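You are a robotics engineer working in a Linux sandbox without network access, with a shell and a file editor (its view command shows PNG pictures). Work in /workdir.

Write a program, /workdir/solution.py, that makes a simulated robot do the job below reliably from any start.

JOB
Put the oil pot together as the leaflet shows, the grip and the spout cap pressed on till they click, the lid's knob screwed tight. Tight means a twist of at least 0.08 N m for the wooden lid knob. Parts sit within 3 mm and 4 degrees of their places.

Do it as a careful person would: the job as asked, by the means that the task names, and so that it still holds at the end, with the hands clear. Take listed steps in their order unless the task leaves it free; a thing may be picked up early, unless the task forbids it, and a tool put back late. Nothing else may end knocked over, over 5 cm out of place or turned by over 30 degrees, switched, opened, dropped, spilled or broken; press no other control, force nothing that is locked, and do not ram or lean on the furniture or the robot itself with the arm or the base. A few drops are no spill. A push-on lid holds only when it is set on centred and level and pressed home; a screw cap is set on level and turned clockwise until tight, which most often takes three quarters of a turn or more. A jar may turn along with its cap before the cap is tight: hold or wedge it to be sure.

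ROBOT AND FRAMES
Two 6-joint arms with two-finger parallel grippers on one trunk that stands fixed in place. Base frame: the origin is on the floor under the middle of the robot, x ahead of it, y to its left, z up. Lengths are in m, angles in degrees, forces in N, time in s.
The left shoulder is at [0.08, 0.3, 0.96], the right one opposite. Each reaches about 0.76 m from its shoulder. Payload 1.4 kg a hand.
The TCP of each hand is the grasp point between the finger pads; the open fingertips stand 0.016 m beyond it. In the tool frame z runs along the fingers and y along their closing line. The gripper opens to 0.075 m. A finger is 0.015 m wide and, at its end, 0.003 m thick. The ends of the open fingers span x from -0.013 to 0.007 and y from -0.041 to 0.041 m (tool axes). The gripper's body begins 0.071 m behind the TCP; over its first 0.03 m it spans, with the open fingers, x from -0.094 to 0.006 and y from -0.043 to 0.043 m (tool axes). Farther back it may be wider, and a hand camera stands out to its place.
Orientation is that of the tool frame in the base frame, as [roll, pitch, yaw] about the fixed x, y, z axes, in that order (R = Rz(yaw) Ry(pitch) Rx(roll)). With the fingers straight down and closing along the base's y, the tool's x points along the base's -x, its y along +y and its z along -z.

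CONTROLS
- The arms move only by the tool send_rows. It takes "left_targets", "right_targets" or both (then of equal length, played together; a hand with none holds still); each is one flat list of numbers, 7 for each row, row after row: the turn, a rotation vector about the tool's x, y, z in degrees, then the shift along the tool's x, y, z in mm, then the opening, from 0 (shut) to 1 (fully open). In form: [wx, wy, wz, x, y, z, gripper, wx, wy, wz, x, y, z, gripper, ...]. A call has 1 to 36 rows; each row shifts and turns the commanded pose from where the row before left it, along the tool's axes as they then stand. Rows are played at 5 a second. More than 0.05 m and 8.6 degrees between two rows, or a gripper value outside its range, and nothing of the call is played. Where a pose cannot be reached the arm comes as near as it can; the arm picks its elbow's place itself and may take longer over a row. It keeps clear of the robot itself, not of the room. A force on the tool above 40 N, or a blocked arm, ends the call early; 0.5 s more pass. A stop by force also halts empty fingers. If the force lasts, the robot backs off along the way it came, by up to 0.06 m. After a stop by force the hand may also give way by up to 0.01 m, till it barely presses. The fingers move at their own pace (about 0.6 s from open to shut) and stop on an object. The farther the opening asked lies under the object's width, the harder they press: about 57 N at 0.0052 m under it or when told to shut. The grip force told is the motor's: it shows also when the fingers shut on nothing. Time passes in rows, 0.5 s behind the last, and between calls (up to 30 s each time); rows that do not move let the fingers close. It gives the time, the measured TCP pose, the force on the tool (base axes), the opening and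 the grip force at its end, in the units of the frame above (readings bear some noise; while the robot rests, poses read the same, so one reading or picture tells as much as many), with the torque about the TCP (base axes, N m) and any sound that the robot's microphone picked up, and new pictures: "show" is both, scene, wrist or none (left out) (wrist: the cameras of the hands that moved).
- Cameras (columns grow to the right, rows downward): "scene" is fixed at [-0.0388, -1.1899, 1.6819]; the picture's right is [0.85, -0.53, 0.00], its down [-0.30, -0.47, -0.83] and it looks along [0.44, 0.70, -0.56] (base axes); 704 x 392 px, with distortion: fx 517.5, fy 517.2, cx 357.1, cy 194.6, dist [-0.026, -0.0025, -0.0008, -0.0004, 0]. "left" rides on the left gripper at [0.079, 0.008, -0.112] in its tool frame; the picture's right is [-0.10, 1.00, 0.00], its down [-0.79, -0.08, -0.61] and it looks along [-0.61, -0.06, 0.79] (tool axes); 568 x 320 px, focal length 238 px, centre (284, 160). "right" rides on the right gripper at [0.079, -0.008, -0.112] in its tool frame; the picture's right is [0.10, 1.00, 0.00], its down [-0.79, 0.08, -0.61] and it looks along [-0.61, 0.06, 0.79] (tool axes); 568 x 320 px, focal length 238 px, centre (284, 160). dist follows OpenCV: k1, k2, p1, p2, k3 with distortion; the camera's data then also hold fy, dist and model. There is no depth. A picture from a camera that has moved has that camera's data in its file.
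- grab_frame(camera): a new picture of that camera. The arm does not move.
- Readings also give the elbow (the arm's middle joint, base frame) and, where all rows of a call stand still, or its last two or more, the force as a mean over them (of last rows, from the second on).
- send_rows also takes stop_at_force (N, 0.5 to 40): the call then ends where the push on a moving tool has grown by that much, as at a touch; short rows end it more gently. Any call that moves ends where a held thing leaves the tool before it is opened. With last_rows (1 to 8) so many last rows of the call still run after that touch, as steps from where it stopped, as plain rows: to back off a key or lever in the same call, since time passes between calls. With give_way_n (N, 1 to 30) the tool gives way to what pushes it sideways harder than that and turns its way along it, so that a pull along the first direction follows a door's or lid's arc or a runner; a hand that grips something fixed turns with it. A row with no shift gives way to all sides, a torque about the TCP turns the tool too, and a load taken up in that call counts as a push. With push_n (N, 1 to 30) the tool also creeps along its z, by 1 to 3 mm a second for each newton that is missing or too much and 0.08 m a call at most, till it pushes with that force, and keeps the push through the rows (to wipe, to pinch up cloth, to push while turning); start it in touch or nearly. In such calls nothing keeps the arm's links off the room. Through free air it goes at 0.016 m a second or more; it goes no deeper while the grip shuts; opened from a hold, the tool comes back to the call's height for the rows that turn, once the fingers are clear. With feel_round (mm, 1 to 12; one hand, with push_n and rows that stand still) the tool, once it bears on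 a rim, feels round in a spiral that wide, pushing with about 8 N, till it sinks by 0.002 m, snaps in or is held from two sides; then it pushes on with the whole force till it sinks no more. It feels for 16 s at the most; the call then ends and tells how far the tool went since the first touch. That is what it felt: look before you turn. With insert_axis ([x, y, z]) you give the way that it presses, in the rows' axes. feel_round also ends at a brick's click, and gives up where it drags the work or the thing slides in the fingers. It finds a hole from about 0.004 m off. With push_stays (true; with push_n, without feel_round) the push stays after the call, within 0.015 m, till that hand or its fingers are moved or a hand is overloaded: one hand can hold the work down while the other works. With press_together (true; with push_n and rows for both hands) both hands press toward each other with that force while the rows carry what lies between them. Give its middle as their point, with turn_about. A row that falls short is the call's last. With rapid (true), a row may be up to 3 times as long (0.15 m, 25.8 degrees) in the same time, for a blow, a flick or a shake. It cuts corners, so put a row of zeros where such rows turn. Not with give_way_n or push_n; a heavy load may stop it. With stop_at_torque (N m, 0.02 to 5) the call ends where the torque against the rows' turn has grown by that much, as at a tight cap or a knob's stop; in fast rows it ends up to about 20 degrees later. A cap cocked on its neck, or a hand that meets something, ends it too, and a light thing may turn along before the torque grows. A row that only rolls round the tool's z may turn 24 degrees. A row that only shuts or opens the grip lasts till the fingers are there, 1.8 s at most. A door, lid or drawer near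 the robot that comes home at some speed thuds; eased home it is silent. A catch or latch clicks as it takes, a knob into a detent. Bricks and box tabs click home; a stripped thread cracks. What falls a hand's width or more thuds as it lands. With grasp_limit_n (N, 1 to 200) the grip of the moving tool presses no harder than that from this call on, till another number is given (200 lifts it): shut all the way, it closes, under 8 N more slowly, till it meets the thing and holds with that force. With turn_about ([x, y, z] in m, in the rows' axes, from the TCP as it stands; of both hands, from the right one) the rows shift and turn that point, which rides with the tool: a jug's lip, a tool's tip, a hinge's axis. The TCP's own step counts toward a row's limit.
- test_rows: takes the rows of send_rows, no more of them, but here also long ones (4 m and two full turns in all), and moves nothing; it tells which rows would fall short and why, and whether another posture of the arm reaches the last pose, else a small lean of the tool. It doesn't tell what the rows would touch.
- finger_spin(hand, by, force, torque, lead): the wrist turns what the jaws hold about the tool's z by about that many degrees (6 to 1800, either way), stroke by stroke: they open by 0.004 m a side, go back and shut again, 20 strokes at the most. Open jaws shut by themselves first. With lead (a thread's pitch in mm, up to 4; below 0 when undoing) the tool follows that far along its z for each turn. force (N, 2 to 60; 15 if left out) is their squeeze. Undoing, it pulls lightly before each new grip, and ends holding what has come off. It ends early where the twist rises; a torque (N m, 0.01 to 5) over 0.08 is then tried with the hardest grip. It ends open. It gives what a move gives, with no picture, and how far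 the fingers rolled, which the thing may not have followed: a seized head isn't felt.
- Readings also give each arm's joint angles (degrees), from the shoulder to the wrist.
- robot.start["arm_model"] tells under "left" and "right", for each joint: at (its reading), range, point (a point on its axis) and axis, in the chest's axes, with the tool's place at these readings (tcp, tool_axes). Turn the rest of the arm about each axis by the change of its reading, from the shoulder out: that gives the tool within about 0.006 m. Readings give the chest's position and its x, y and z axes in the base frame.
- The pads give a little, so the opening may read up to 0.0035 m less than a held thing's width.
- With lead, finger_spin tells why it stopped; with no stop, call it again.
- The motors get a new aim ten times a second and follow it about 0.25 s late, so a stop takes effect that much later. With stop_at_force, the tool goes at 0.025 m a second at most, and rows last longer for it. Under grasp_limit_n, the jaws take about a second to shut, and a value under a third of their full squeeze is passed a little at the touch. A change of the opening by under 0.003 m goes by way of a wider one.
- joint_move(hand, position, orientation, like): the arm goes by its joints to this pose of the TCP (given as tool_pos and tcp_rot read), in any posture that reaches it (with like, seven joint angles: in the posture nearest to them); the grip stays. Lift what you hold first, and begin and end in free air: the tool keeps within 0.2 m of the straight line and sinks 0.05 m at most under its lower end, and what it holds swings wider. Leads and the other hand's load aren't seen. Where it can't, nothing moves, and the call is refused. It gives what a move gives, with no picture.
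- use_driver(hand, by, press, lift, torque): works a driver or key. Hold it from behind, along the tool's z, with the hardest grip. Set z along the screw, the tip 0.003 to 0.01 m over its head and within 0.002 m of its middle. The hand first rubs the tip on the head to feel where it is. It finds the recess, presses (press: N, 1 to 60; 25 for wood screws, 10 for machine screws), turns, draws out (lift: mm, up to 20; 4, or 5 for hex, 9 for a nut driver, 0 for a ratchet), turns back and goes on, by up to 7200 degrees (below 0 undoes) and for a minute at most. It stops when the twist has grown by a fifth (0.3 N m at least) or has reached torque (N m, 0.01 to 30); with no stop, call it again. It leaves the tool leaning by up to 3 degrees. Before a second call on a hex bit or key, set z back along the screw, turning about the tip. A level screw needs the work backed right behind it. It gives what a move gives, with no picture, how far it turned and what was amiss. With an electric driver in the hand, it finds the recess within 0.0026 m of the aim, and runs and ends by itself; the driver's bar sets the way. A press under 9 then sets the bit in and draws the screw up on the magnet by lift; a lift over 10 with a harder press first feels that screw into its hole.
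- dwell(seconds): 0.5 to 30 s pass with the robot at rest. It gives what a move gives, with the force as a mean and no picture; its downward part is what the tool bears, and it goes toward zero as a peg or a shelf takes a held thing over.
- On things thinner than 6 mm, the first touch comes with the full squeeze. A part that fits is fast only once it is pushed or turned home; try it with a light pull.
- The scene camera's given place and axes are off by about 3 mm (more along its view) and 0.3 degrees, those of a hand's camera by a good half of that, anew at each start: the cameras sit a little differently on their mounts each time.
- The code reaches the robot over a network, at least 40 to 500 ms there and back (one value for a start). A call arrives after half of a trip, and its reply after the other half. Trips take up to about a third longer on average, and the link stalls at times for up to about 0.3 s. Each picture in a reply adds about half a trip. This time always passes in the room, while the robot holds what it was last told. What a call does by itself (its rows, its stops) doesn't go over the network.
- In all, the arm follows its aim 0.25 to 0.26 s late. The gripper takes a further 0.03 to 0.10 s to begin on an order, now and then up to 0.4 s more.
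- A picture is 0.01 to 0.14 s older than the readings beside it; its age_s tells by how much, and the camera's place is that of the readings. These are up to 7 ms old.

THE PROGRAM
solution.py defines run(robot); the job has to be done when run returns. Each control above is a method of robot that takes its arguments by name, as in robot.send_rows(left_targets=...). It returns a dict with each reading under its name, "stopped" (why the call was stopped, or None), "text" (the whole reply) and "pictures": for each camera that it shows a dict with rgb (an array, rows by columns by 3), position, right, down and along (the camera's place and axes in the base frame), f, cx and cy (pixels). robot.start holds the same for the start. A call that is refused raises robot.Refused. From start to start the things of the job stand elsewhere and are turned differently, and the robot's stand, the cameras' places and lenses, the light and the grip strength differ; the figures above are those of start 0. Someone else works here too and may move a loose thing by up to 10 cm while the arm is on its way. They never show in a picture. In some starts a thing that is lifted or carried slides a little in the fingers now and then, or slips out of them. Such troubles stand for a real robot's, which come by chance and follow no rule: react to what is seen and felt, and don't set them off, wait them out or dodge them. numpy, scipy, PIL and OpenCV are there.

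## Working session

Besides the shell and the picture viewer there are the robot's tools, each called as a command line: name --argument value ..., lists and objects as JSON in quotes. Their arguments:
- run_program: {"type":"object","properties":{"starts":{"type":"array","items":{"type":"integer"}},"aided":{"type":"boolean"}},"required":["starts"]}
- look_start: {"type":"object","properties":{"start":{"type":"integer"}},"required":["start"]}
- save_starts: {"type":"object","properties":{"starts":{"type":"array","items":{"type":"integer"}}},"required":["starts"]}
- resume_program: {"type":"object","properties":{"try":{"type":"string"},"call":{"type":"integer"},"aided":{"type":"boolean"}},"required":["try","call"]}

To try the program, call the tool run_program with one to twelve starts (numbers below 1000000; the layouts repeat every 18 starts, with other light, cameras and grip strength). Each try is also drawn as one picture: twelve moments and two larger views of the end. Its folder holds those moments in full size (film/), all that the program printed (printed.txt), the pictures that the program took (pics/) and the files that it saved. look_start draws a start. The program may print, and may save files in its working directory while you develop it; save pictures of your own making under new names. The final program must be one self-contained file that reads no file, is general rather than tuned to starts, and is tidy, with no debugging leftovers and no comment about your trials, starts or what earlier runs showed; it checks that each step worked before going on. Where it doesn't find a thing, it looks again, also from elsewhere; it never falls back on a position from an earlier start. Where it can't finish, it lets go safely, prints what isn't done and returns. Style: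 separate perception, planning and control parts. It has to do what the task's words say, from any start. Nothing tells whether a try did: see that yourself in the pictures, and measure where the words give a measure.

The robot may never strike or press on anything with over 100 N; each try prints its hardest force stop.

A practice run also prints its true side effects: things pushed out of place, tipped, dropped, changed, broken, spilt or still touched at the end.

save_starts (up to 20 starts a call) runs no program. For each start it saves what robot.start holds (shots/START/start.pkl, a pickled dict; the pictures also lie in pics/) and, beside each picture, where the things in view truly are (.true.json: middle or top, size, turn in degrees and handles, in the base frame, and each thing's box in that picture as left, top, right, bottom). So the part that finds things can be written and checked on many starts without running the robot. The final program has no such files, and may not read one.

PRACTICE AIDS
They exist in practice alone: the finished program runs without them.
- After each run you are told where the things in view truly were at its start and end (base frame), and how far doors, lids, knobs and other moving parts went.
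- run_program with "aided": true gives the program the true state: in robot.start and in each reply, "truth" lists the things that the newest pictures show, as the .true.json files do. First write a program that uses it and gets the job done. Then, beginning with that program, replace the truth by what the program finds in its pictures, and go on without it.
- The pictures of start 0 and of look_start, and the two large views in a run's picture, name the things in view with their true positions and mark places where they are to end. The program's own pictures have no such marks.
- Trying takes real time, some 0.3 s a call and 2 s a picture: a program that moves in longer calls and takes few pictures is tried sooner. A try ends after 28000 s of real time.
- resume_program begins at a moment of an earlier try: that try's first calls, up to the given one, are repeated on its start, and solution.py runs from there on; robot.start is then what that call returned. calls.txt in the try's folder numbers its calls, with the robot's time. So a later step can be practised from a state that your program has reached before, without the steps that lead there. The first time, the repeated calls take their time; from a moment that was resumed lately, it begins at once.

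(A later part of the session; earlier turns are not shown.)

run_program --starts '[238,239,240,241,242,243,244,245,246,247,248,249]' --aided false

```text
start 238: the program ran to its end; ended at 1689 s after 749 calls; force stops 0; side effects: none; picture: runs/031_start238/film.png
truly, at the start (base frame, m): oil pot middle [0.462, -0.133, 0.838], turned 178.0 degrees; filter cup middle [0.504, 0.034, 0.827], turned -70.0 degrees; charcoal cartridge middle [0.505, -0.393, 0.809], turned -114.0 degrees; mesh strainer middle [0.497, -0.269, 0.8], turned -90.0 degrees; oil pot lid middle [0.453, 0.342, 0.805], turned -108.0 degrees; wooden lid knob middle [0.47, -0.458, 0.801], turned 145.0 degrees; wooden grip middle [0.368, 0.081, 0.821], turned 137.0 degrees; spout cap middle [0.396, 0.009, 0.797], turned -163.0 degrees; white bowl with a dark rim middle [0.68, 0.2, 0.81], turned -90.0 degrees; top drawer middle [0.571, 0.131, 0.672], slid to 0.0 (shut 0.0, open 0.475); right knob of the stove middle [0.625, 0.55, 0.832], turned to 0.0 degrees (shut 0.0, open 160.0); green prep board middle [0.47, -0.064, 0.784], turned -90.0 degrees; second drawer middle [0.571, 0.131, 0.553], slid to 0.0 (shut 0.0, open 0.475); saucepan middle [0.752, 0.426, 0.967], turned -125.0 degrees; right pan support middle [0.8, 0.494, 0.898], turned -90.0 degrees
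truly, at the end (base frame, m): oil pot middle [0.462, -0.162, 0.838], turned 166.0 degrees; filter cup middle [0.468, -0.162, 0.871], turned -53.0 degrees; mesh strainer middle [0.473, -0.149, 0.9], turned 156.0 degrees; oil pot lid middle [0.466, -0.162, 0.924], turned 123.0 degrees; wooden lid knob middle [0.466, -0.162, 0.945], turned 143.0 degrees; wooden grip middle [0.375, -0.139, 0.843], turned 77.0 degrees; spout cap middle [0.55, -0.184, 0.879], turned 164.0 degrees; right knob of the stove middle [0.625, 0.55, 0.832], turned to 0.0 degrees (shut 0.0, open 160.0); chilli middle [0.645, -0.35, 0.813], turned -96.0 degrees; green prep board middle [0.471, -0.064, 0.784], turned -90.0 degrees; chilli middle [0.685, -0.35, 0.812], turned -82.0 degrees
truly, parts that move: top drawer slides from 0 (shut) to 475 (open) mm: 0 at the start, 0 to 0 on the way, 0 at the end; right knob of the stove turns from 0 (shut) to 160 (open) degrees: 0 at the start, 0 to 0 on the way, 0 at the end; second drawer slides from 0 (shut) to 475 (open) mm: 0 at the start, 0 to 0 on the way, 0 at the end; dry goods cupboard door turns from 0 (shut) to 108 (open) degrees: 0 at the start, 0 to 0 on the way, 0 at the end; third drawer slides from 0 (shut) to 475 (open) mm: 0 at the start, 0 to 0 on the way, 0 at the end
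Done: find the parts.
Done: put the grip on.
Done: put the cap on.
Setback: the cup has slipped out of the fingers.
Setback: stopped in row 3 (right hand): the held thing left the tool; the commanded pose is now the measured one.
Setback: the cup does not go in.
Setback: the pot is not where it was.
Done: put the cup on.
Done: put the cartridge on.
Done: put the strainer on.
Done: put the lid on.
Done: put the knob on.
Done: screw the knob tight.
Setback: the strainer is not where it was.
Setback: the strainer is not where it was.
Setback: the strainer is not where it was.
Setback: the strainer is not where it was.
Setback: the strainer is not where it was.
Setback: the strainer is not where it was.
Setback: the strainer is not where it was.
Setback: the strainer is not where it was.
Setback: the strainer is not where it was.
Setback: the strainer is not where it was.
Setback: the strainer is not where it was.
Setback: the strainer is not where it was.
Setback: the strainer is not where it was.
Setback: the strainer is not where it was.
Setback: the strainer is not where it was.
Setback: the strainer is not where it was.
Not done: set the strainer and the lid straight.

start 239: the program ran to its end; ended at 875 s after 464 calls; force stops 0; side effects: none; picture: runs/031_start239/film.png
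truly, at the start (base frame, m): oil pot middle [0.446, -0.057, 0.838], turned -89.0 degrees; filter cup middle [0.453, 0.145, 0.827], turned -89.0 degrees; charcoal cartridge middle [0.322, -0.242, 0.809], turned 46.0 degrees; mesh strainer middle [0.446, -0.254, 0.8], turned -178.0 degrees; oil pot lid middle [0.36, 0.309, 0.805], turned 26.0 degrees; wooden lid knob middle [0.429, -0.385, 0.801], turned 19.0 degrees; wooden grip middle [0.312, -0.11, 0.821], turned -82.0 degrees; spout cap middle [0.344, 0.133, 0.797], turned -113.0 degrees; white bowl with a dark rim middle [0.63, 0.2, 0.81], turned -90.0 degrees; right knob of the stove middle [0.575, 0.55, 0.832], turned to 0.0 degrees (shut 0.0, open 160.0); chilli middle [0.595, -0.35, 0.813], turned -96.0 degrees; green prep board middle [0.416, -0.05, 0.784], turned -89.0 degrees
truly, at the end (base frame, m): oil pot middle [0.446, -0.057, 0.838], turned -90.0 degrees; filter cup middle [0.447, -0.05, 0.871], turned -98.0 degrees; mesh strainer middle [0.433, -0.05, 0.9], turned -91.0 degrees; oil pot lid middle [0.446, -0.05, 0.924], turned -28.0 degrees; wooden lid knob middle [0.446, -0.05, 0.945], turned 48.0 degrees; wooden grip middle [0.447, -0.147, 0.843], turned -100.0 degrees; spout cap middle [0.446, 0.034, 0.879], turned -77.0 degrees; chilli middle [0.595, -0.35, 0.813], turned -96.0 degrees; chilli middle [0.635, -0.35, 0.812], turned -82.0 degrees; green prep board middle [0.416, -0.051, 0.784], turned -89.0 degrees; white bowl with a dark rim middle [0.63, 0.2, 0.81], turned -90.0 degrees
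truly, parts that move: right knob of the stove turns from 0 (shut) to 160 (open) degrees: 0 at the start, 0 to 0 on the way, 0 at the end; top drawer slides from 0 (shut) to 475 (open) mm: 0 at the start, 0 to 0 on the way, 0 at the end; second drawer slides from 0 (shut) to 475 (open) mm: 0 at the start, 0 to 0 on the way, 0 at the end; third drawer slides from 0 (shut) to 475 (open) mm: 0 at the start, 0 to 0 on the way, 0 at the end; dry goods cupboard door turns from 0 (shut) to 108 (open) degrees: 0 at the start, 0 to 0 on the way, 0 at the end
Done: find the parts.
Done: put the grip on.
Done: put the cap on.
Done: put the cup on.
Done: put the cartridge on.
Done: put the strainer on.
Done: put the lid on.
Done: put the knob on.
Done: screw the knob tight.
Done: set the strainer and the lid straight.
The oil pot is put together.

start 240: the program ran to its end; ended at 1013 s after 555 calls; force stops 0; side effects: none; picture: runs/031_start240/film.png
truly, at the start (base frame, m): oil pot middle [0.531, -0.035, 0.838], turned 178.0 degrees; filter cup middle [0.56, 0.145, 0.827], turned -90.0 degrees; charcoal cartridge middle [0.427, -0.312, 0.809], turned -96.0 degrees; mesh strainer middle [0.552, -0.383, 0.8], turned -92.0 degrees; oil pot lid middle [0.508, 0.314, 0.805], turned -122.0 degrees; wooden lid knob middle [0.43, -0.409, 0.801], turned 34.0 degrees; wooden grip middle [0.451, 0.177, 0.821], turned -3.0 degrees; spout cap middle [0.428, -0.222, 0.797], turned 26.0 degrees; green prep board middle [0.52, -0.05, 0.784], turned -90.0 degrees; chilli middle [0.695, -0.35, 0.813], turned -96.0 degrees; chilli middle [0.735, -0.35, 0.812], turned -82.0 degrees; garlic bulb middle [0.8, -0.3, 0.828], turned -90.0 degrees; wooden board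 middle [0.8, -0.345, 0.791], turned 0.0 degrees; oil pot leaflet middle [0.765, -0.055, 0.9], turned -90.0 degrees; dry goods cupboard door middle [0.419, -0.296, 0.448], turned to 0.0 degrees (shut 0.0, open 108.0)
truly, at the end (base frame, m): oil pot middle [0.532, -0.037, 0.838], turned -179.0 degrees; filter cup middle [0.538, -0.036, 0.871], turned -97.0 degrees; mesh strainer middle [0.537, -0.022, 0.9], turned -177.0 degrees; oil pot lid middle [0.537, -0.037, 0.924], turned -164.0 degrees; wooden lid knob middle [0.537, -0.037, 0.945], turned 71.0 degrees; wooden grip middle [0.442, -0.038, 0.843], turned -27.0 degrees; spout cap middle [0.623, -0.036, 0.879], turned 62.0 degrees
truly, parts that move: dry goods cupboard door turns from 0 (shut) to 108 (open) degrees: 0 at the start, 0 to 0 on the way, 0 at the end; right knob of the stove turns from 0 (shut) to 160 (open) degrees: 0 at the start, 0 to 0 on the way, 0 at the end; top drawer slides from 0 (shut) to 475 (open) mm: 0 at the start, 0 to 0 on the way, 0 at the end; second drawer slides from 0 (shut) to 475 (open) mm: 0 at the start, 0 to 0 on the way, 0 at the end; third drawer slides from 0 (shut) to 475 (open) mm: 0 at the start, 0 to 0 on the way, 0 at the end
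Done: find the parts.
Done: put the grip on.
Setback: the cap does not go on.
Done: put the cap on.
Done: put the cup on.
Done: put the cartridge on.
Done: put the strainer on.
Done: put the lid on.
Done: put the knob on.
Done: screw the knob tight.
Setback: the top of the pot cannot be made out.
Done: set the strainer and the lid straight.
The oil pot is put together.

start 241: the program ran to its end; ended at 1453 s after 526 calls; force stops 0; side effects: none; picture: runs/031_start241/film.png
truly, at the start (base frame, m): oil pot middle [0.5, 0.043, 0.838], turned -90.0 degrees; filter cup middle [0.53, 0.228, 0.827], turned 173.0 degrees; charcoal cartridge middle [0.501, -0.259, 0.809], turned 77.0 degrees; mesh strainer middle [0.497, -0.155, 0.8], turned -90.0 degrees; oil pot lid middle [0.42, 0.457, 0.805], turned 26.0 degrees; wooden lid knob middle [0.423, -0.316, 0.801], turned 170.0 degrees; wooden grip middle [0.396, -0.119, 0.821], turned -178.0 degrees; spout cap middle [0.384, -0.215, 0.797], turned 43.0 degrees; chilli middle [0.645, -0.25, 0.813], turned -96.0 degrees; chilli middle [0.685, -0.25, 0.812], turned -82.0 degrees; green prep board middle [0.47, 0.05, 0.784], turned -90.0 degrees; wooden board middle [0.75, -0.245, 0.791], turned 0.0 degrees; garlic bulb middle [0.75, -0.2, 0.828], turned -90.0 degrees; dry goods cupboard door middle [0.369, -0.196, 0.448], turned to 0.0 degrees (shut 0.0, open 108.0); ginger root middle [0.84, -0.245, 0.816], turned -70.0 degrees
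truly, at the end (base frame, m): oil pot middle [0.5, 0.043, 0.838], turned -90.0 degrees; filter cup middle [0.499, 0.05, 0.871], turned 139.0 degrees; charcoal cartridge middle [0.498, 0.051, 0.857], turned 113.0 degrees; mesh strainer middle [0.44, -0.131, 0.8], turned 87.0 degrees; oil pot lid middle [0.42, 0.457, 0.805], turned 26.0 degrees; wooden lid knob middle [0.423, -0.316, 0.801], turned 170.0 degrees; wooden grip middle [0.5, -0.047, 0.843], turned 164.0 degrees; spout cap middle [0.5, 0.134, 0.879], turned 81.0 degrees; chilli middle [0.645, -0.25, 0.813], turned -96.0 degrees; green prep board middle [0.47, 0.05, 0.784], turned -90.0 degrees; white bowl with a dark rim middle [0.68, 0.3, 0.81], turned -90.0 degrees
truly, parts that move: dry goods cupboard door turns from 0 (shut) to 108 (open) degrees: 0 at the start, 0 to 0 on the way, 0 at the end; right knob of the stove turns from 0 (shut) to 160 (open) degrees: 0 at the start, 0 to 0 on the way, 0 at the end; top drawer slides from 0 (shut) to 475 (open) mm: 0 at the start, 0 to 0 on the way, 0 at the end; second drawer slides from 0 (shut) to 475 (open) mm: 0 at the start, 0 to 0 on the way, 0 at the end
Done: find the parts.
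Done: put the grip on.
Done: put the cap on.
Done: put the cup on.
Done: put the cartridge on.
Setback: stopped in row 12 (right hand): the held thing left the tool; the commanded pose is now the measured one.
Setback: the strainer cannot be made out.
Setback: the strainer cannot be made out.
Setback: the strainer is not in sight.
Setback: the strainer cannot be made out.
Setback: the strainer cannot be made out.
Setback: the strainer is not in sight.
Setback: the strainer cannot be made out.
Setback: the strainer cannot be made out.
Setback: the strainer is not in sight.
Setback: the strainer cannot be made out.
Setback: the strainer cannot be made out.
Setback: the strainer is not in sight.
Setback: the strainer cannot be made out.
Setback: the strainer cannot be made out.
Setback: the strainer is not in sight.
Not done: put the strainer on; put the lid on; put the knob on; screw the knob tight; set the strainer and the lid straight.

start 242: the program ran to its end; ended at 827 s after 453 calls; force stops 0; side effects: none; picture: runs/031_start242/film.png
truly, at the start (base frame, m): oil pot middle [0.502, -0.143, 0.838], turned -90.0 degrees; filter cup middle [0.511, 0.059, 0.827], turned -90.0 degrees; charcoal cartridge middle [0.384, -0.343, 0.809], turned -79.0 degrees; mesh strainer middle [0.499, -0.341, 0.8], turned -90.0 degrees; oil pot lid middle [0.415, 0.258, 0.805], turned -108.0 degrees; wooden lid knob middle [0.53, -0.446, 0.801], turned 42.0 degrees; wooden grip middle [0.376, -0.084, 0.821], turned 169.0 degrees; spout cap middle [0.423, -0.424, 0.797], turned 98.0 degrees; right knob of the stove middle [0.625, 0.45, 0.832], turned to 0.0 degrees (shut 0.0, open 160.0)
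truly, at the end (base frame, m): oil pot middle [0.502, -0.144, 0.838], turned -90.0 degrees; filter cup middle [0.501, -0.136, 0.871], turned -111.0 degrees; mesh strainer middle [0.489, -0.137, 0.9], turned -92.0 degrees; oil pot lid middle [0.502, -0.136, 0.924], turned -156.0 degrees; wooden lid knob middle [0.502, -0.136, 0.945], turned 62.0 degrees; wooden grip middle [0.502, -0.234, 0.843], turned 152.0 degrees; green prep board middle [0.472, -0.136, 0.784], turned -90.0 degrees; right knob of the stove middle [0.625, 0.45, 0.832], turned to 0.0 degrees (shut 0.0, open 160.0); chilli middle [0.645, -0.45, 0.813], turned -96.0 degrees; chilli middle [0.685, -0.45, 0.812], turned -82.0 degrees
truly, parts that move: right knob of the stove turns from 0 (shut) to 160 (open) degrees: 0 at the start, 0 to 0 on the way, 0 at the end; top drawer slides from 0 (shut) to 475 (open) mm: 0 at the start, 0 to 0 on the way, 0 at the end; second drawer slides from 0 (shut) to 475 (open) mm: 0 at the start, 0 to 0 on the way, 0 at the end; dry goods cupboard door turns from 0 (shut) to 108 (open) degrees: 0 at the start, 0 to 0 on the way, 0 at the end
Done: find the parts.
Done: put the grip on.
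Done: put the cap on.
Done: put the cup on.
Done: put the cartridge on.
Done: put the strainer on.
Done: put the lid on.
Done: put the knob on.
Done: screw the knob tight.
Done: set the strainer and the lid straight.
The oil pot is put together.

start 243: the program ran to its end; ended at 958 s after 445 calls; force stops 0; side effects: none; picture: runs/031_start243/film.png
truly, at the start (base frame, m): oil pot middle [0.401, 0.04, 0.838], turned -90.0 degrees; filter cup middle [0.418, 0.23, 0.827], turned 76.0 degrees; charcoal cartridge middle [0.442, -0.234, 0.809], turned 150.0 degrees; mesh strainer middle [0.283, -0.193, 0.8], turned -27.0 degrees; oil pot lid middle [0.317, 0.431, 0.805], turned -144.0 degrees; wooden lid knob middle [0.289, -0.342, 0.801], turned -149.0 degrees; wooden grip middle [0.464, -0.104, 0.821], turned -151.0 degrees; spout cap middle [0.285, 0.031, 0.797], turned 129.0 degrees; chilli middle [0.545, -0.25, 0.813], turned -96.0 degrees; chilli middle [0.585, -0.25, 0.812], turned -82.0 degrees; wooden board middle [0.65, -0.245, 0.791], turned 0.0 degrees; garlic bulb middle [0.65, -0.2, 0.828], turned -90.0 degrees; green prep board middle [0.371, 0.048, 0.784], turned -90.0 degrees; ginger root middle [0.74, -0.245, 0.816], turned -70.0 degrees; white bowl with a dark rim middle [0.58, 0.3, 0.81], turned -90.0 degrees; oil pot leaflet middle [0.615, 0.045, 0.9], turned -90.0 degrees
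truly, at the end (base frame, m): oil pot middle [0.401, 0.041, 0.838], turned -91.0 degrees; filter cup middle [0.401, 0.049, 0.871], turned 43.0 degrees; mesh strainer middle [0.388, 0.048, 0.9], turned -91.0 degrees; oil pot lid middle [0.403, 0.048, 0.924], turned 146.0 degrees; wooden lid knob middle [0.403, 0.048, 0.945], turned -63.0 degrees; wooden grip middle [0.4, -0.049, 0.843], turned -159.0 degrees; chilli middle [0.545, -0.25, 0.813], turned -96.0 degrees; white bowl with a dark rim middle [0.58, 0.3, 0.81], turned -90.0 degrees; chilli middle [0.585, -0.25, 0.812], turned -82.0 degrees; right knob of the stove middle [0.525, 0.65, 0.832], turned to 0.0 degrees (shut 0.0, open 160.0); top drawer middle [0.471, 0.232, 0.672], slid to 0.0 (shut 0.0, open 0.475); green prep board middle [0.371, 0.048, 0.784], turned -90.0 degrees; wooden board middle [0.65, -0.245, 0.791], turned 0.0 degrees; garlic bulb middle [0.65, -0.2, 0.828], turned -90.0 degrees; saucepan middle [0.652, 0.526, 0.967], turned -125.0 degrees
truly, parts that move: right knob of the stove turns from 0 (shut) to 160 (open) degrees: 0 at the start, 0 to 0 on the way, 0 at the end; top drawer slides from 0 (shut) to 475 (open) mm: 0 at the start, 0 to 0 on the way, 0 at the end; second drawer slides from 0 (shut) to 475 (open) mm: 0 at the start, 0 to 0 on the way, 0 at the end; dry goods cupboard door turns from 0 (shut) to 108 (open) degrees: 0 at the start, 0 to 0 on the way, 0 at the end
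Done: find the parts.
Done: put the grip on.
Done: put the cap on.
Done: put the cup on.
Done: put the cartridge on.
Done: put the strainer on.
Done: put the lid on.
Done: put the knob on.
Done: screw the knob tight.
Done: set the strainer and the lid straight.
The oil pot is put together.

start 244: the program ran to its end; ended at 1093 s after 558 calls; force stops 0; side effects: none; picture: runs/031_start244/film.png
truly, at the start (base frame, m): oil pot middle [0.578, -0.061, 0.838], turned 100.0 degrees; filter cup middle [0.541, 0.193, 0.827], turned -174.0 degrees; charcoal cartridge middle [0.437, -0.463, 0.806], turned 19.0 degrees; mesh strainer middle [0.562, -0.397, 0.8], turned 16.0 degrees; oil pot lid middle [0.52, 0.361, 0.804], turned 75.0 degrees; wooden lid knob middle [0.421, -0.215, 0.801], turned 102.0 degrees; wooden grip middle [0.543, -0.241, 0.821], turned -11.0 degrees; spout cap middle [0.391, -0.065, 0.791], turned 90.0 degrees
truly, at the end (base frame, m): oil pot middle [0.579, -0.062, 0.838], turned 102.0 degrees; filter cup middle [0.581, -0.067, 0.871], turned 162.0 degrees; mesh strainer middle [0.593, -0.065, 0.9], turned 101.0 degrees; oil pot lid middle [0.581, -0.067, 0.924], turned -1.0 degrees; wooden lid knob middle [0.581, -0.067, 0.945], turned 76.0 degrees; wooden grip middle [0.561, 0.027, 0.843], turned -18.0 degrees; spout cap middle [0.597, -0.151, 0.879], turned 1.0 degrees
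truly, parts that move: right knob of the stove turns from 0 (shut) to 160 (open) degrees: 0 at the start, 0 to 0 on the way, 0 at the end; top drawer slides from 0 (shut) to 475 (open) mm: 0 at the start, 0 to 0 on the way, 0 at the end; dry goods cupboard door turns from 0 (shut) to 108 (open) degrees: 0 at the start, 0 to 0 on the way, 0 at the end; second drawer slides from 0 (shut) to 475 (open) mm: 0 at the start, 0 to 0 on the way, 0 at the end; third drawer slides from 0 (shut) to 475 (open) mm: 0 at the start, 0 to 0 on the way, 0 at the end
Done: find the parts.
Done: put the grip on.
Done: put the cap on.
Done: put the cup on.
Done: put the cartridge on.
Done: put the strainer on.
Done: put the lid on.
Setback: the knob is not where it was.
Done: put the knob on.
Done: screw the knob tight.
Done: set the strainer and the lid straight.
The oil pot is put together.

start 245: the program ran to its end; ended at 1085 s after 590 calls; force stops 0; side effects: none; picture: runs/031_start245/film.png
truly, at the start (base frame, m): oil pot middle [0.55, -0.007, 0.838], turned -90.0 degrees; filter cup middle [0.559, 0.195, 0.827], turned -90.0 degrees; charcoal cartridge middle [0.429, -0.212, 0.809], turned 175.0 degrees; mesh strainer middle [0.549, -0.205, 0.8], turned -90.0 degrees; oil pot lid middle [0.465, 0.392, 0.805], turned -68.0 degrees; wooden lid knob middle [0.568, -0.422, 0.795], turned 153.0 degrees; wooden grip middle [0.436, 0.057, 0.821], turned 72.0 degrees; spout cap middle [0.396, -0.002, 0.789], turned -60.0 degrees; chilli middle [0.695, -0.3, 0.813], turned -96.0 degrees; green prep board middle [0.52, 0.0, 0.784], turned -90.0 degrees; chilli middle [0.735, -0.3, 0.812], turned -82.0 degrees; garlic bulb middle [0.8, -0.25,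 0.828], turned -90.0 degrees; wooden board middle [0.8, -0.295, 0.791], turned 0.0 degrees; dry goods cupboard door middle [0.419, -0.246, 0.448], turned to 0.0 degrees (shut 0.0, open 108.0)
truly, at the end (base frame, m): oil pot middle [0.551, -0.006, 0.838], turned -90.0 degrees; filter cup middle [0.552, 0.002, 0.871], turned -116.0 degrees; mesh strainer middle [0.538, 0.001, 0.9], turned -90.0 degrees; oil pot lid middle [0.551, 0.001, 0.924], turned -122.0 degrees; wooden lid knob middle [0.551, 0.001, 0.945], turned -113.0 degrees; wooden grip middle [0.551, -0.096, 0.843], turned 41.0 degrees; spout cap middle [0.552, 0.085, 0.879], turned -49.0 degrees
truly, parts that move: dry goods cupboard door turns from 0 (shut) to 108 (open) degrees: 0 at the start, 0 to 0 on the way, 0 at the end; right knob of the stove turns from 0 (shut) to 160 (open) degrees: 0 at the start, 0 to 0 on the way, 0 at the end; top drawer slides from 0 (shut) to 475 (open) mm: 0 at the start, 0 to 0 on the way, 0 at the end; second drawer slides from 0 (shut) to 475 (open) mm: 0 at the start, 0 to 0 on the way, 0 at the end; third drawer slides from 0 (shut) to 475 (open) mm: 0 at the start, 0 to 0 on the way, 0 at the end; right pan cupboard door turns from 0 (shut) to 108 (open) degrees: 0 at the start, 0 to 0 on the way, 0 at the end
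Done: find the parts.
Done: put the grip on.
Done: put the cap on.
Done: put the cup on.
Done: put the cartridge on.
Done: put the strainer on.
Done: put the lid on.
Done: put the knob on.
Done: screw the knob tight.
Done: set the strainer and the lid straight.
The oil pot is put together.

start 246: the program ran to its end; ended at 1095 s after 546 calls; force stops 0; side effects: none; picture: runs/031_start246/film.png
truly, at the start (base frame, m): oil pot middle [0.5, -0.107, 0.838], turned -90.0 degrees; filter cup middle [0.51, 0.095, 0.827], turned -90.0 degrees; charcoal cartridge middle [0.526, -0.468, 0.809], turned 108.0 degrees; mesh strainer middle [0.481, -0.321, 0.8], turned 19.0 degrees; oil pot lid middle [0.39, 0.267, 0.805], turned 63.0 degrees; wooden lid knob middle [0.393, -0.485, 0.801], turned -4.0 degrees; wooden grip middle [0.411, 0.158, 0.821], turned 51.0 degrees; spout cap middle [0.414, 0.097, 0.797], turned -32.0 degrees; right knob of the stove middle [0.625, 0.5, 0.832], turned to 0.0 degrees (shut 0.0, open 160.0)
truly, at the end (base frame, m): oil pot middle [0.443, -0.034, 0.838], turned -87.0 degrees; filter cup middle [0.441, -0.026, 0.871], turned -104.0 degrees; mesh strainer middle [0.429, -0.027, 0.9], turned -86.0 degrees; oil pot lid middle [0.442, -0.027, 0.924], turned 26.0 degrees; wooden lid knob middle [0.442, -0.027, 0.945], turned 54.0 degrees; wooden grip middle [0.449, -0.124, 0.843], turned 60.0 degrees; spout cap middle [0.438, 0.057, 0.879], turned -31.0 degrees; right knob of the stove middle [0.625, 0.5, 0.832], turned to 0.0 degrees (shut 0.0, open 160.0); green prep board middle [0.47, -0.1, 0.784], turned -90.0 degrees; chilli middle [0.645, -0.4, 0.813], turned -96.0 degrees
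truly, parts that move: right knob of the stove turns from 0 (shut) to 160 (open) degrees: 0 at the start, 0 to 0 on the way, 0 at the end; top drawer slides from 0 (shut) to 475 (open) mm: 0 at the start, 0 to 0 on the way, 0 at the end; second drawer slides from 0 (shut) to 475 (open) mm: 0 at the start, 0 to 0 on the way, 0 at the end; third drawer slides from 0 (shut) to 475 (open) mm: 0 at the start, 0 to 0 on the way, 0 at the end; dry goods cupboard door turns from 0 (shut) to 108 (open) degrees: 0 at the start, 0 to 0 on the way, 0 at the end
Done: find the parts.
Setback: the pot is not where it was.
Done: put the grip on.
Done: put the cap on.
Done: put the cup on.
Done: put the cartridge on.
Done: put the strainer on.
Done: put the lid on.
Done: put the knob on.
Done: screw the knob tight.
Done: set the strainer and the lid straight.
The oil pot is put together.

start 247: the program ran to its end; ended at 1235 s after 541 calls; force stops 0; side effects: none; picture: runs/031_start247/film.png
truly, at the start (base frame, m): oil pot middle [0.55, -0.057, 0.838], turned -90.0 degrees; filter cup middle [0.548, 0.149, 0.827], turned 86.0 degrees; charcoal cartridge middle [0.56, -0.409, 0.809], turned -81.0 degrees; mesh strainer middle [0.547, -0.255, 0.8], turned -90.0 degrees; oil pot lid middle [0.442, 0.338, 0.805], turned 79.0 degrees; wooden lid knob middle [0.445, -0.271, 0.801], turned -107.0 degrees; wooden grip middle [0.442, -0.026, 0.821], turned -27.0 degrees; spout cap middle [0.447, 0.036, 0.797], turned -74.0 degrees; green prep board middle [0.52, -0.05, 0.784], turned -90.0 degrees
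truly, at the end (base frame, m): oil pot middle [0.552, -0.057, 0.838], turned -91.0 degrees; filter cup middle [0.552, -0.048, 0.871], turned 95.0 degrees; mesh strainer middle [0.539, -0.05, 0.9], turned -89.0 degrees; oil pot lid middle [0.552, -0.051, 0.924], turned 21.0 degrees; wooden lid knob middle [0.552, -0.051, 0.945], turned -92.0 degrees; wooden grip middle [0.55, -0.147, 0.843], turned -11.0 degrees; spout cap middle [0.553, 0.034, 0.879], turned -68.0 degrees; chilli middle [0.695, -0.35, 0.813], turned -96.0 degrees
truly, parts that move: right knob of the stove turns from 0 (shut) to 160 (open) degrees: 0 at the start, 0 to 0 on the way, 0 at the end; top drawer slides from 0 (shut) to 475 (open) mm: 0 at the start, 0 to 0 on the way, 0 at the end; second drawer slides from 0 (shut) to 475 (open) mm: 0 at the start, 0 to 0 on the way, 0 at the end; third drawer slides from 0 (shut) to 475 (open) mm: 0 at the start, 0 to 0 on the way, 0 at the end; dry goods cupboard door turns from 0 (shut) to 108 (open) degrees: 0 at the start, 0 to 0 on the way, 0 at the end; right pan cupboard door turns from 0 (shut) to 108 (open) degrees: 0 at the start, 0 to 0 on the way, 0 at the end
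Done: find the parts.
Done: put the grip on.
Done: put the cap on.
Setback: the cup does not go in.
Done: put the cup on.
Done: put the cartridge on.
Done: put the strainer on.
Done: put the lid on.
Done: put the knob on.
Done: screw the knob tight.
Done: set the strainer and the lid straight.
The oil pot is put together.

start 248: the program ran to its end; ended at 917 s after 500 calls; force stops 0; side effects: none; picture: runs/031_start248/film.png
truly, at the start (base frame, m): oil pot middle [0.503, 0.005, 0.838], turned -90.0 degrees; filter cup middle [0.512, 0.207, 0.827], turned -90.0 degrees; charcoal cartridge middle [0.395, -0.04, 0.809], turned 4.0 degrees; mesh strainer middle [0.498, -0.189, 0.8], turned 5.0 degrees; oil pot lid middle [0.471, 0.386, 0.805], turned 158.0 degrees; wooden lid knob middle [0.379, -0.19, 0.801], turned -168.0 degrees; wooden grip middle [0.422, 0.175, 0.821], turned -172.0 degrees; spout cap middle [0.398, -0.259, 0.797], turned 171.0 degrees; chilli middle [0.645, -0.3, 0.813], turned -96.0 degrees; chilli middle [0.685, -0.3, 0.812], turned -82.0 degrees; green prep board middle [0.473, 0.012, 0.784], turned -90.0 degrees; garlic bulb middle [0.75, -0.25, 0.828], turned -90.0 degrees; wooden board middle [0.75, -0.295, 0.791], turned 0.0 degrees; white bowl with a dark rim middle [0.68, 0.25, 0.81], turned -90.0 degrees; oil pot leaflet middle [0.715, -0.005, 0.9], turned -90.0 degrees; dry goods cupboard door middle [0.369, -0.246, 0.448], turned to 0.0 degrees (shut 0.0, open 108.0)
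truly, at the end (base frame, m): oil pot middle [0.502, 0.006, 0.838], turned -92.0 degrees; filter cup middle [0.504, 0.013, 0.871], turned -103.0 degrees; mesh strainer middle [0.49, 0.012, 0.9], turned -91.0 degrees; oil pot lid middle [0.502, 0.011, 0.924], turned 93.0 degrees; wooden lid knob middle [0.502, 0.011, 0.945], turned -160.0 degrees; wooden grip middle [0.499, -0.084, 0.843], turned -168.0 degrees; spout cap middle [0.505, 0.096, 0.879], turned 177.0 degrees; chilli middle [0.645, -0.3, 0.813], turned -96.0 degrees; right knob of the stove middle [0.625, 0.6, 0.832], turned to 0.0 degrees (shut 0.0, open 160.0); chilli middle [0.685, -0.3, 0.812], turned -82.0 degrees
truly, parts that move: dry goods cupboard door turns from 0 (shut) to 108 (open) degrees: 0 at the start, 0 to 0 on the way, 0 at the end; top drawer slides from 0 (shut) to 475 (open) mm: 0 at the start, 0 to 0 on the way, 0 at the end; right knob of the stove turns from 0 (shut) to 160 (open) degrees: 0 at the start, 0 to 0 on the way, 0 at the end; second drawer slides from 0 (shut) to 475 (open) mm: 0 at the start, 0 to 0 on the way, 0 at the end; third drawer slides from 0 (shut) to 475 (open) mm: 0 at the start, 0 to 0 on the way, 0 at the end
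Done: find the parts.
Setback: the grip does not go on.
Done: put the grip on.
Done: put the cap on.
Done: put the cup on.
Done: put the cartridge on.
Done: put the strainer on.
Done: put the lid on.
Done: put the knob on.
Done: screw the knob tight.
Done: set the strainer and the lid straight.
The oil pot is put together.

start 249: the program ran to its end; ended at 987 s after 493 calls; force stops 0; side effects: none; picture: runs/031_start249/film.png
truly, at the start (base frame, m): oil pot middle [0.493, -0.058, 0.838], turned -89.0 degrees; filter cup middle [0.499, 0.144, 0.827], turned -89.0 degrees; charcoal cartridge middle [0.467, -0.436, 0.809], turned -127.0 degrees; mesh strainer middle [0.518, -0.295, 0.8], turned -170.0 degrees; oil pot lid middle [0.484, 0.298, 0.805], turned -103.0 degrees; wooden lid knob middle [0.388, -0.248, 0.801], turned 149.0 degrees; wooden grip middle [0.357, 0.237, 0.821], turned -56.0 degrees; spout cap middle [0.377, -0.062, 0.797], turned -48.0 degrees; chilli middle [0.645, -0.35, 0.813], turned -96.0 degrees; green prep board middle [0.463, -0.052, 0.784], turned -89.0 degrees; chilli middle [0.685, -0.35, 0.812], turned -82.0 degrees; white bowl with a dark rim middle [0.68, 0.2, 0.81], turned -90.0 degrees; top drawer middle [0.571, 0.132, 0.672], slid to 0.0 (shut 0.0, open 0.475); right knob of the stove middle [0.625, 0.55, 0.832], turned to 0.0 degrees (shut 0.0, open 160.0); garlic bulb middle [0.75, -0.3, 0.828], turned -90.0 degrees; wooden board middle [0.75, -0.345, 0.791], turned 0.0 degrees
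truly, at the end (base frame, m): oil pot middle [0.494, -0.059, 0.838], turned -89.0 degrees; filter cup middle [0.495, -0.051, 0.871], turned -124.0 degrees; mesh strainer middle [0.48, -0.05, 0.9], turned -88.0 degrees; oil pot lid middle [0.493, -0.051, 0.924], turned -148.0 degrees; wooden lid knob middle [0.493, -0.051, 0.945], turned 164.0 degrees; wooden grip middle [0.495, -0.148, 0.843], turned -97.0 degrees; spout cap middle [0.492, 0.032, 0.879], turned 1.0 degrees; chilli middle [0.645, -0.35, 0.813], turned -96.0 degrees; right knob of the stove middle [0.625, 0.55, 0.832], turned to 0.0 degrees (shut 0.0, open 160.0); green prep board middle [0.463, -0.052, 0.784], turned -89.0 degrees; chilli middle [0.685, -0.35, 0.812], turned -82.0 degrees
truly, parts that move: top drawer slides from 0 (shut) to 475 (open) mm: 0 at the start, 0 to 0 on the way, 0 at the end; right knob of the stove turns from 0 (shut) to 160 (open) degrees: 0 at the start, 0 to 0 on the way, 0 at the end; second drawer slides from 0 (shut) to 475 (open) mm: 0 at the start, 0 to 0 on the way, 0 at the end; dry goods cupboard door turns from 0 (shut) to 108 (open) degrees: 0 at the start, 0 to 0 on the way, 0 at the end; third drawer slides from 0 (shut) to 475 (open) mm: 0 at the start, 0 to 0 on the way, 0 at the end
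Done: find the parts.
Done: put the grip on.
Done: put the cap on.
Done: put the cup on.
Done: put the cartridge on.
Done: put the strainer on.
Done: put the lid on.
Done: put the knob on.
Done: screw the knob tight.
Done: set the strainer and the lid straight.
The oil pot is put together.
```

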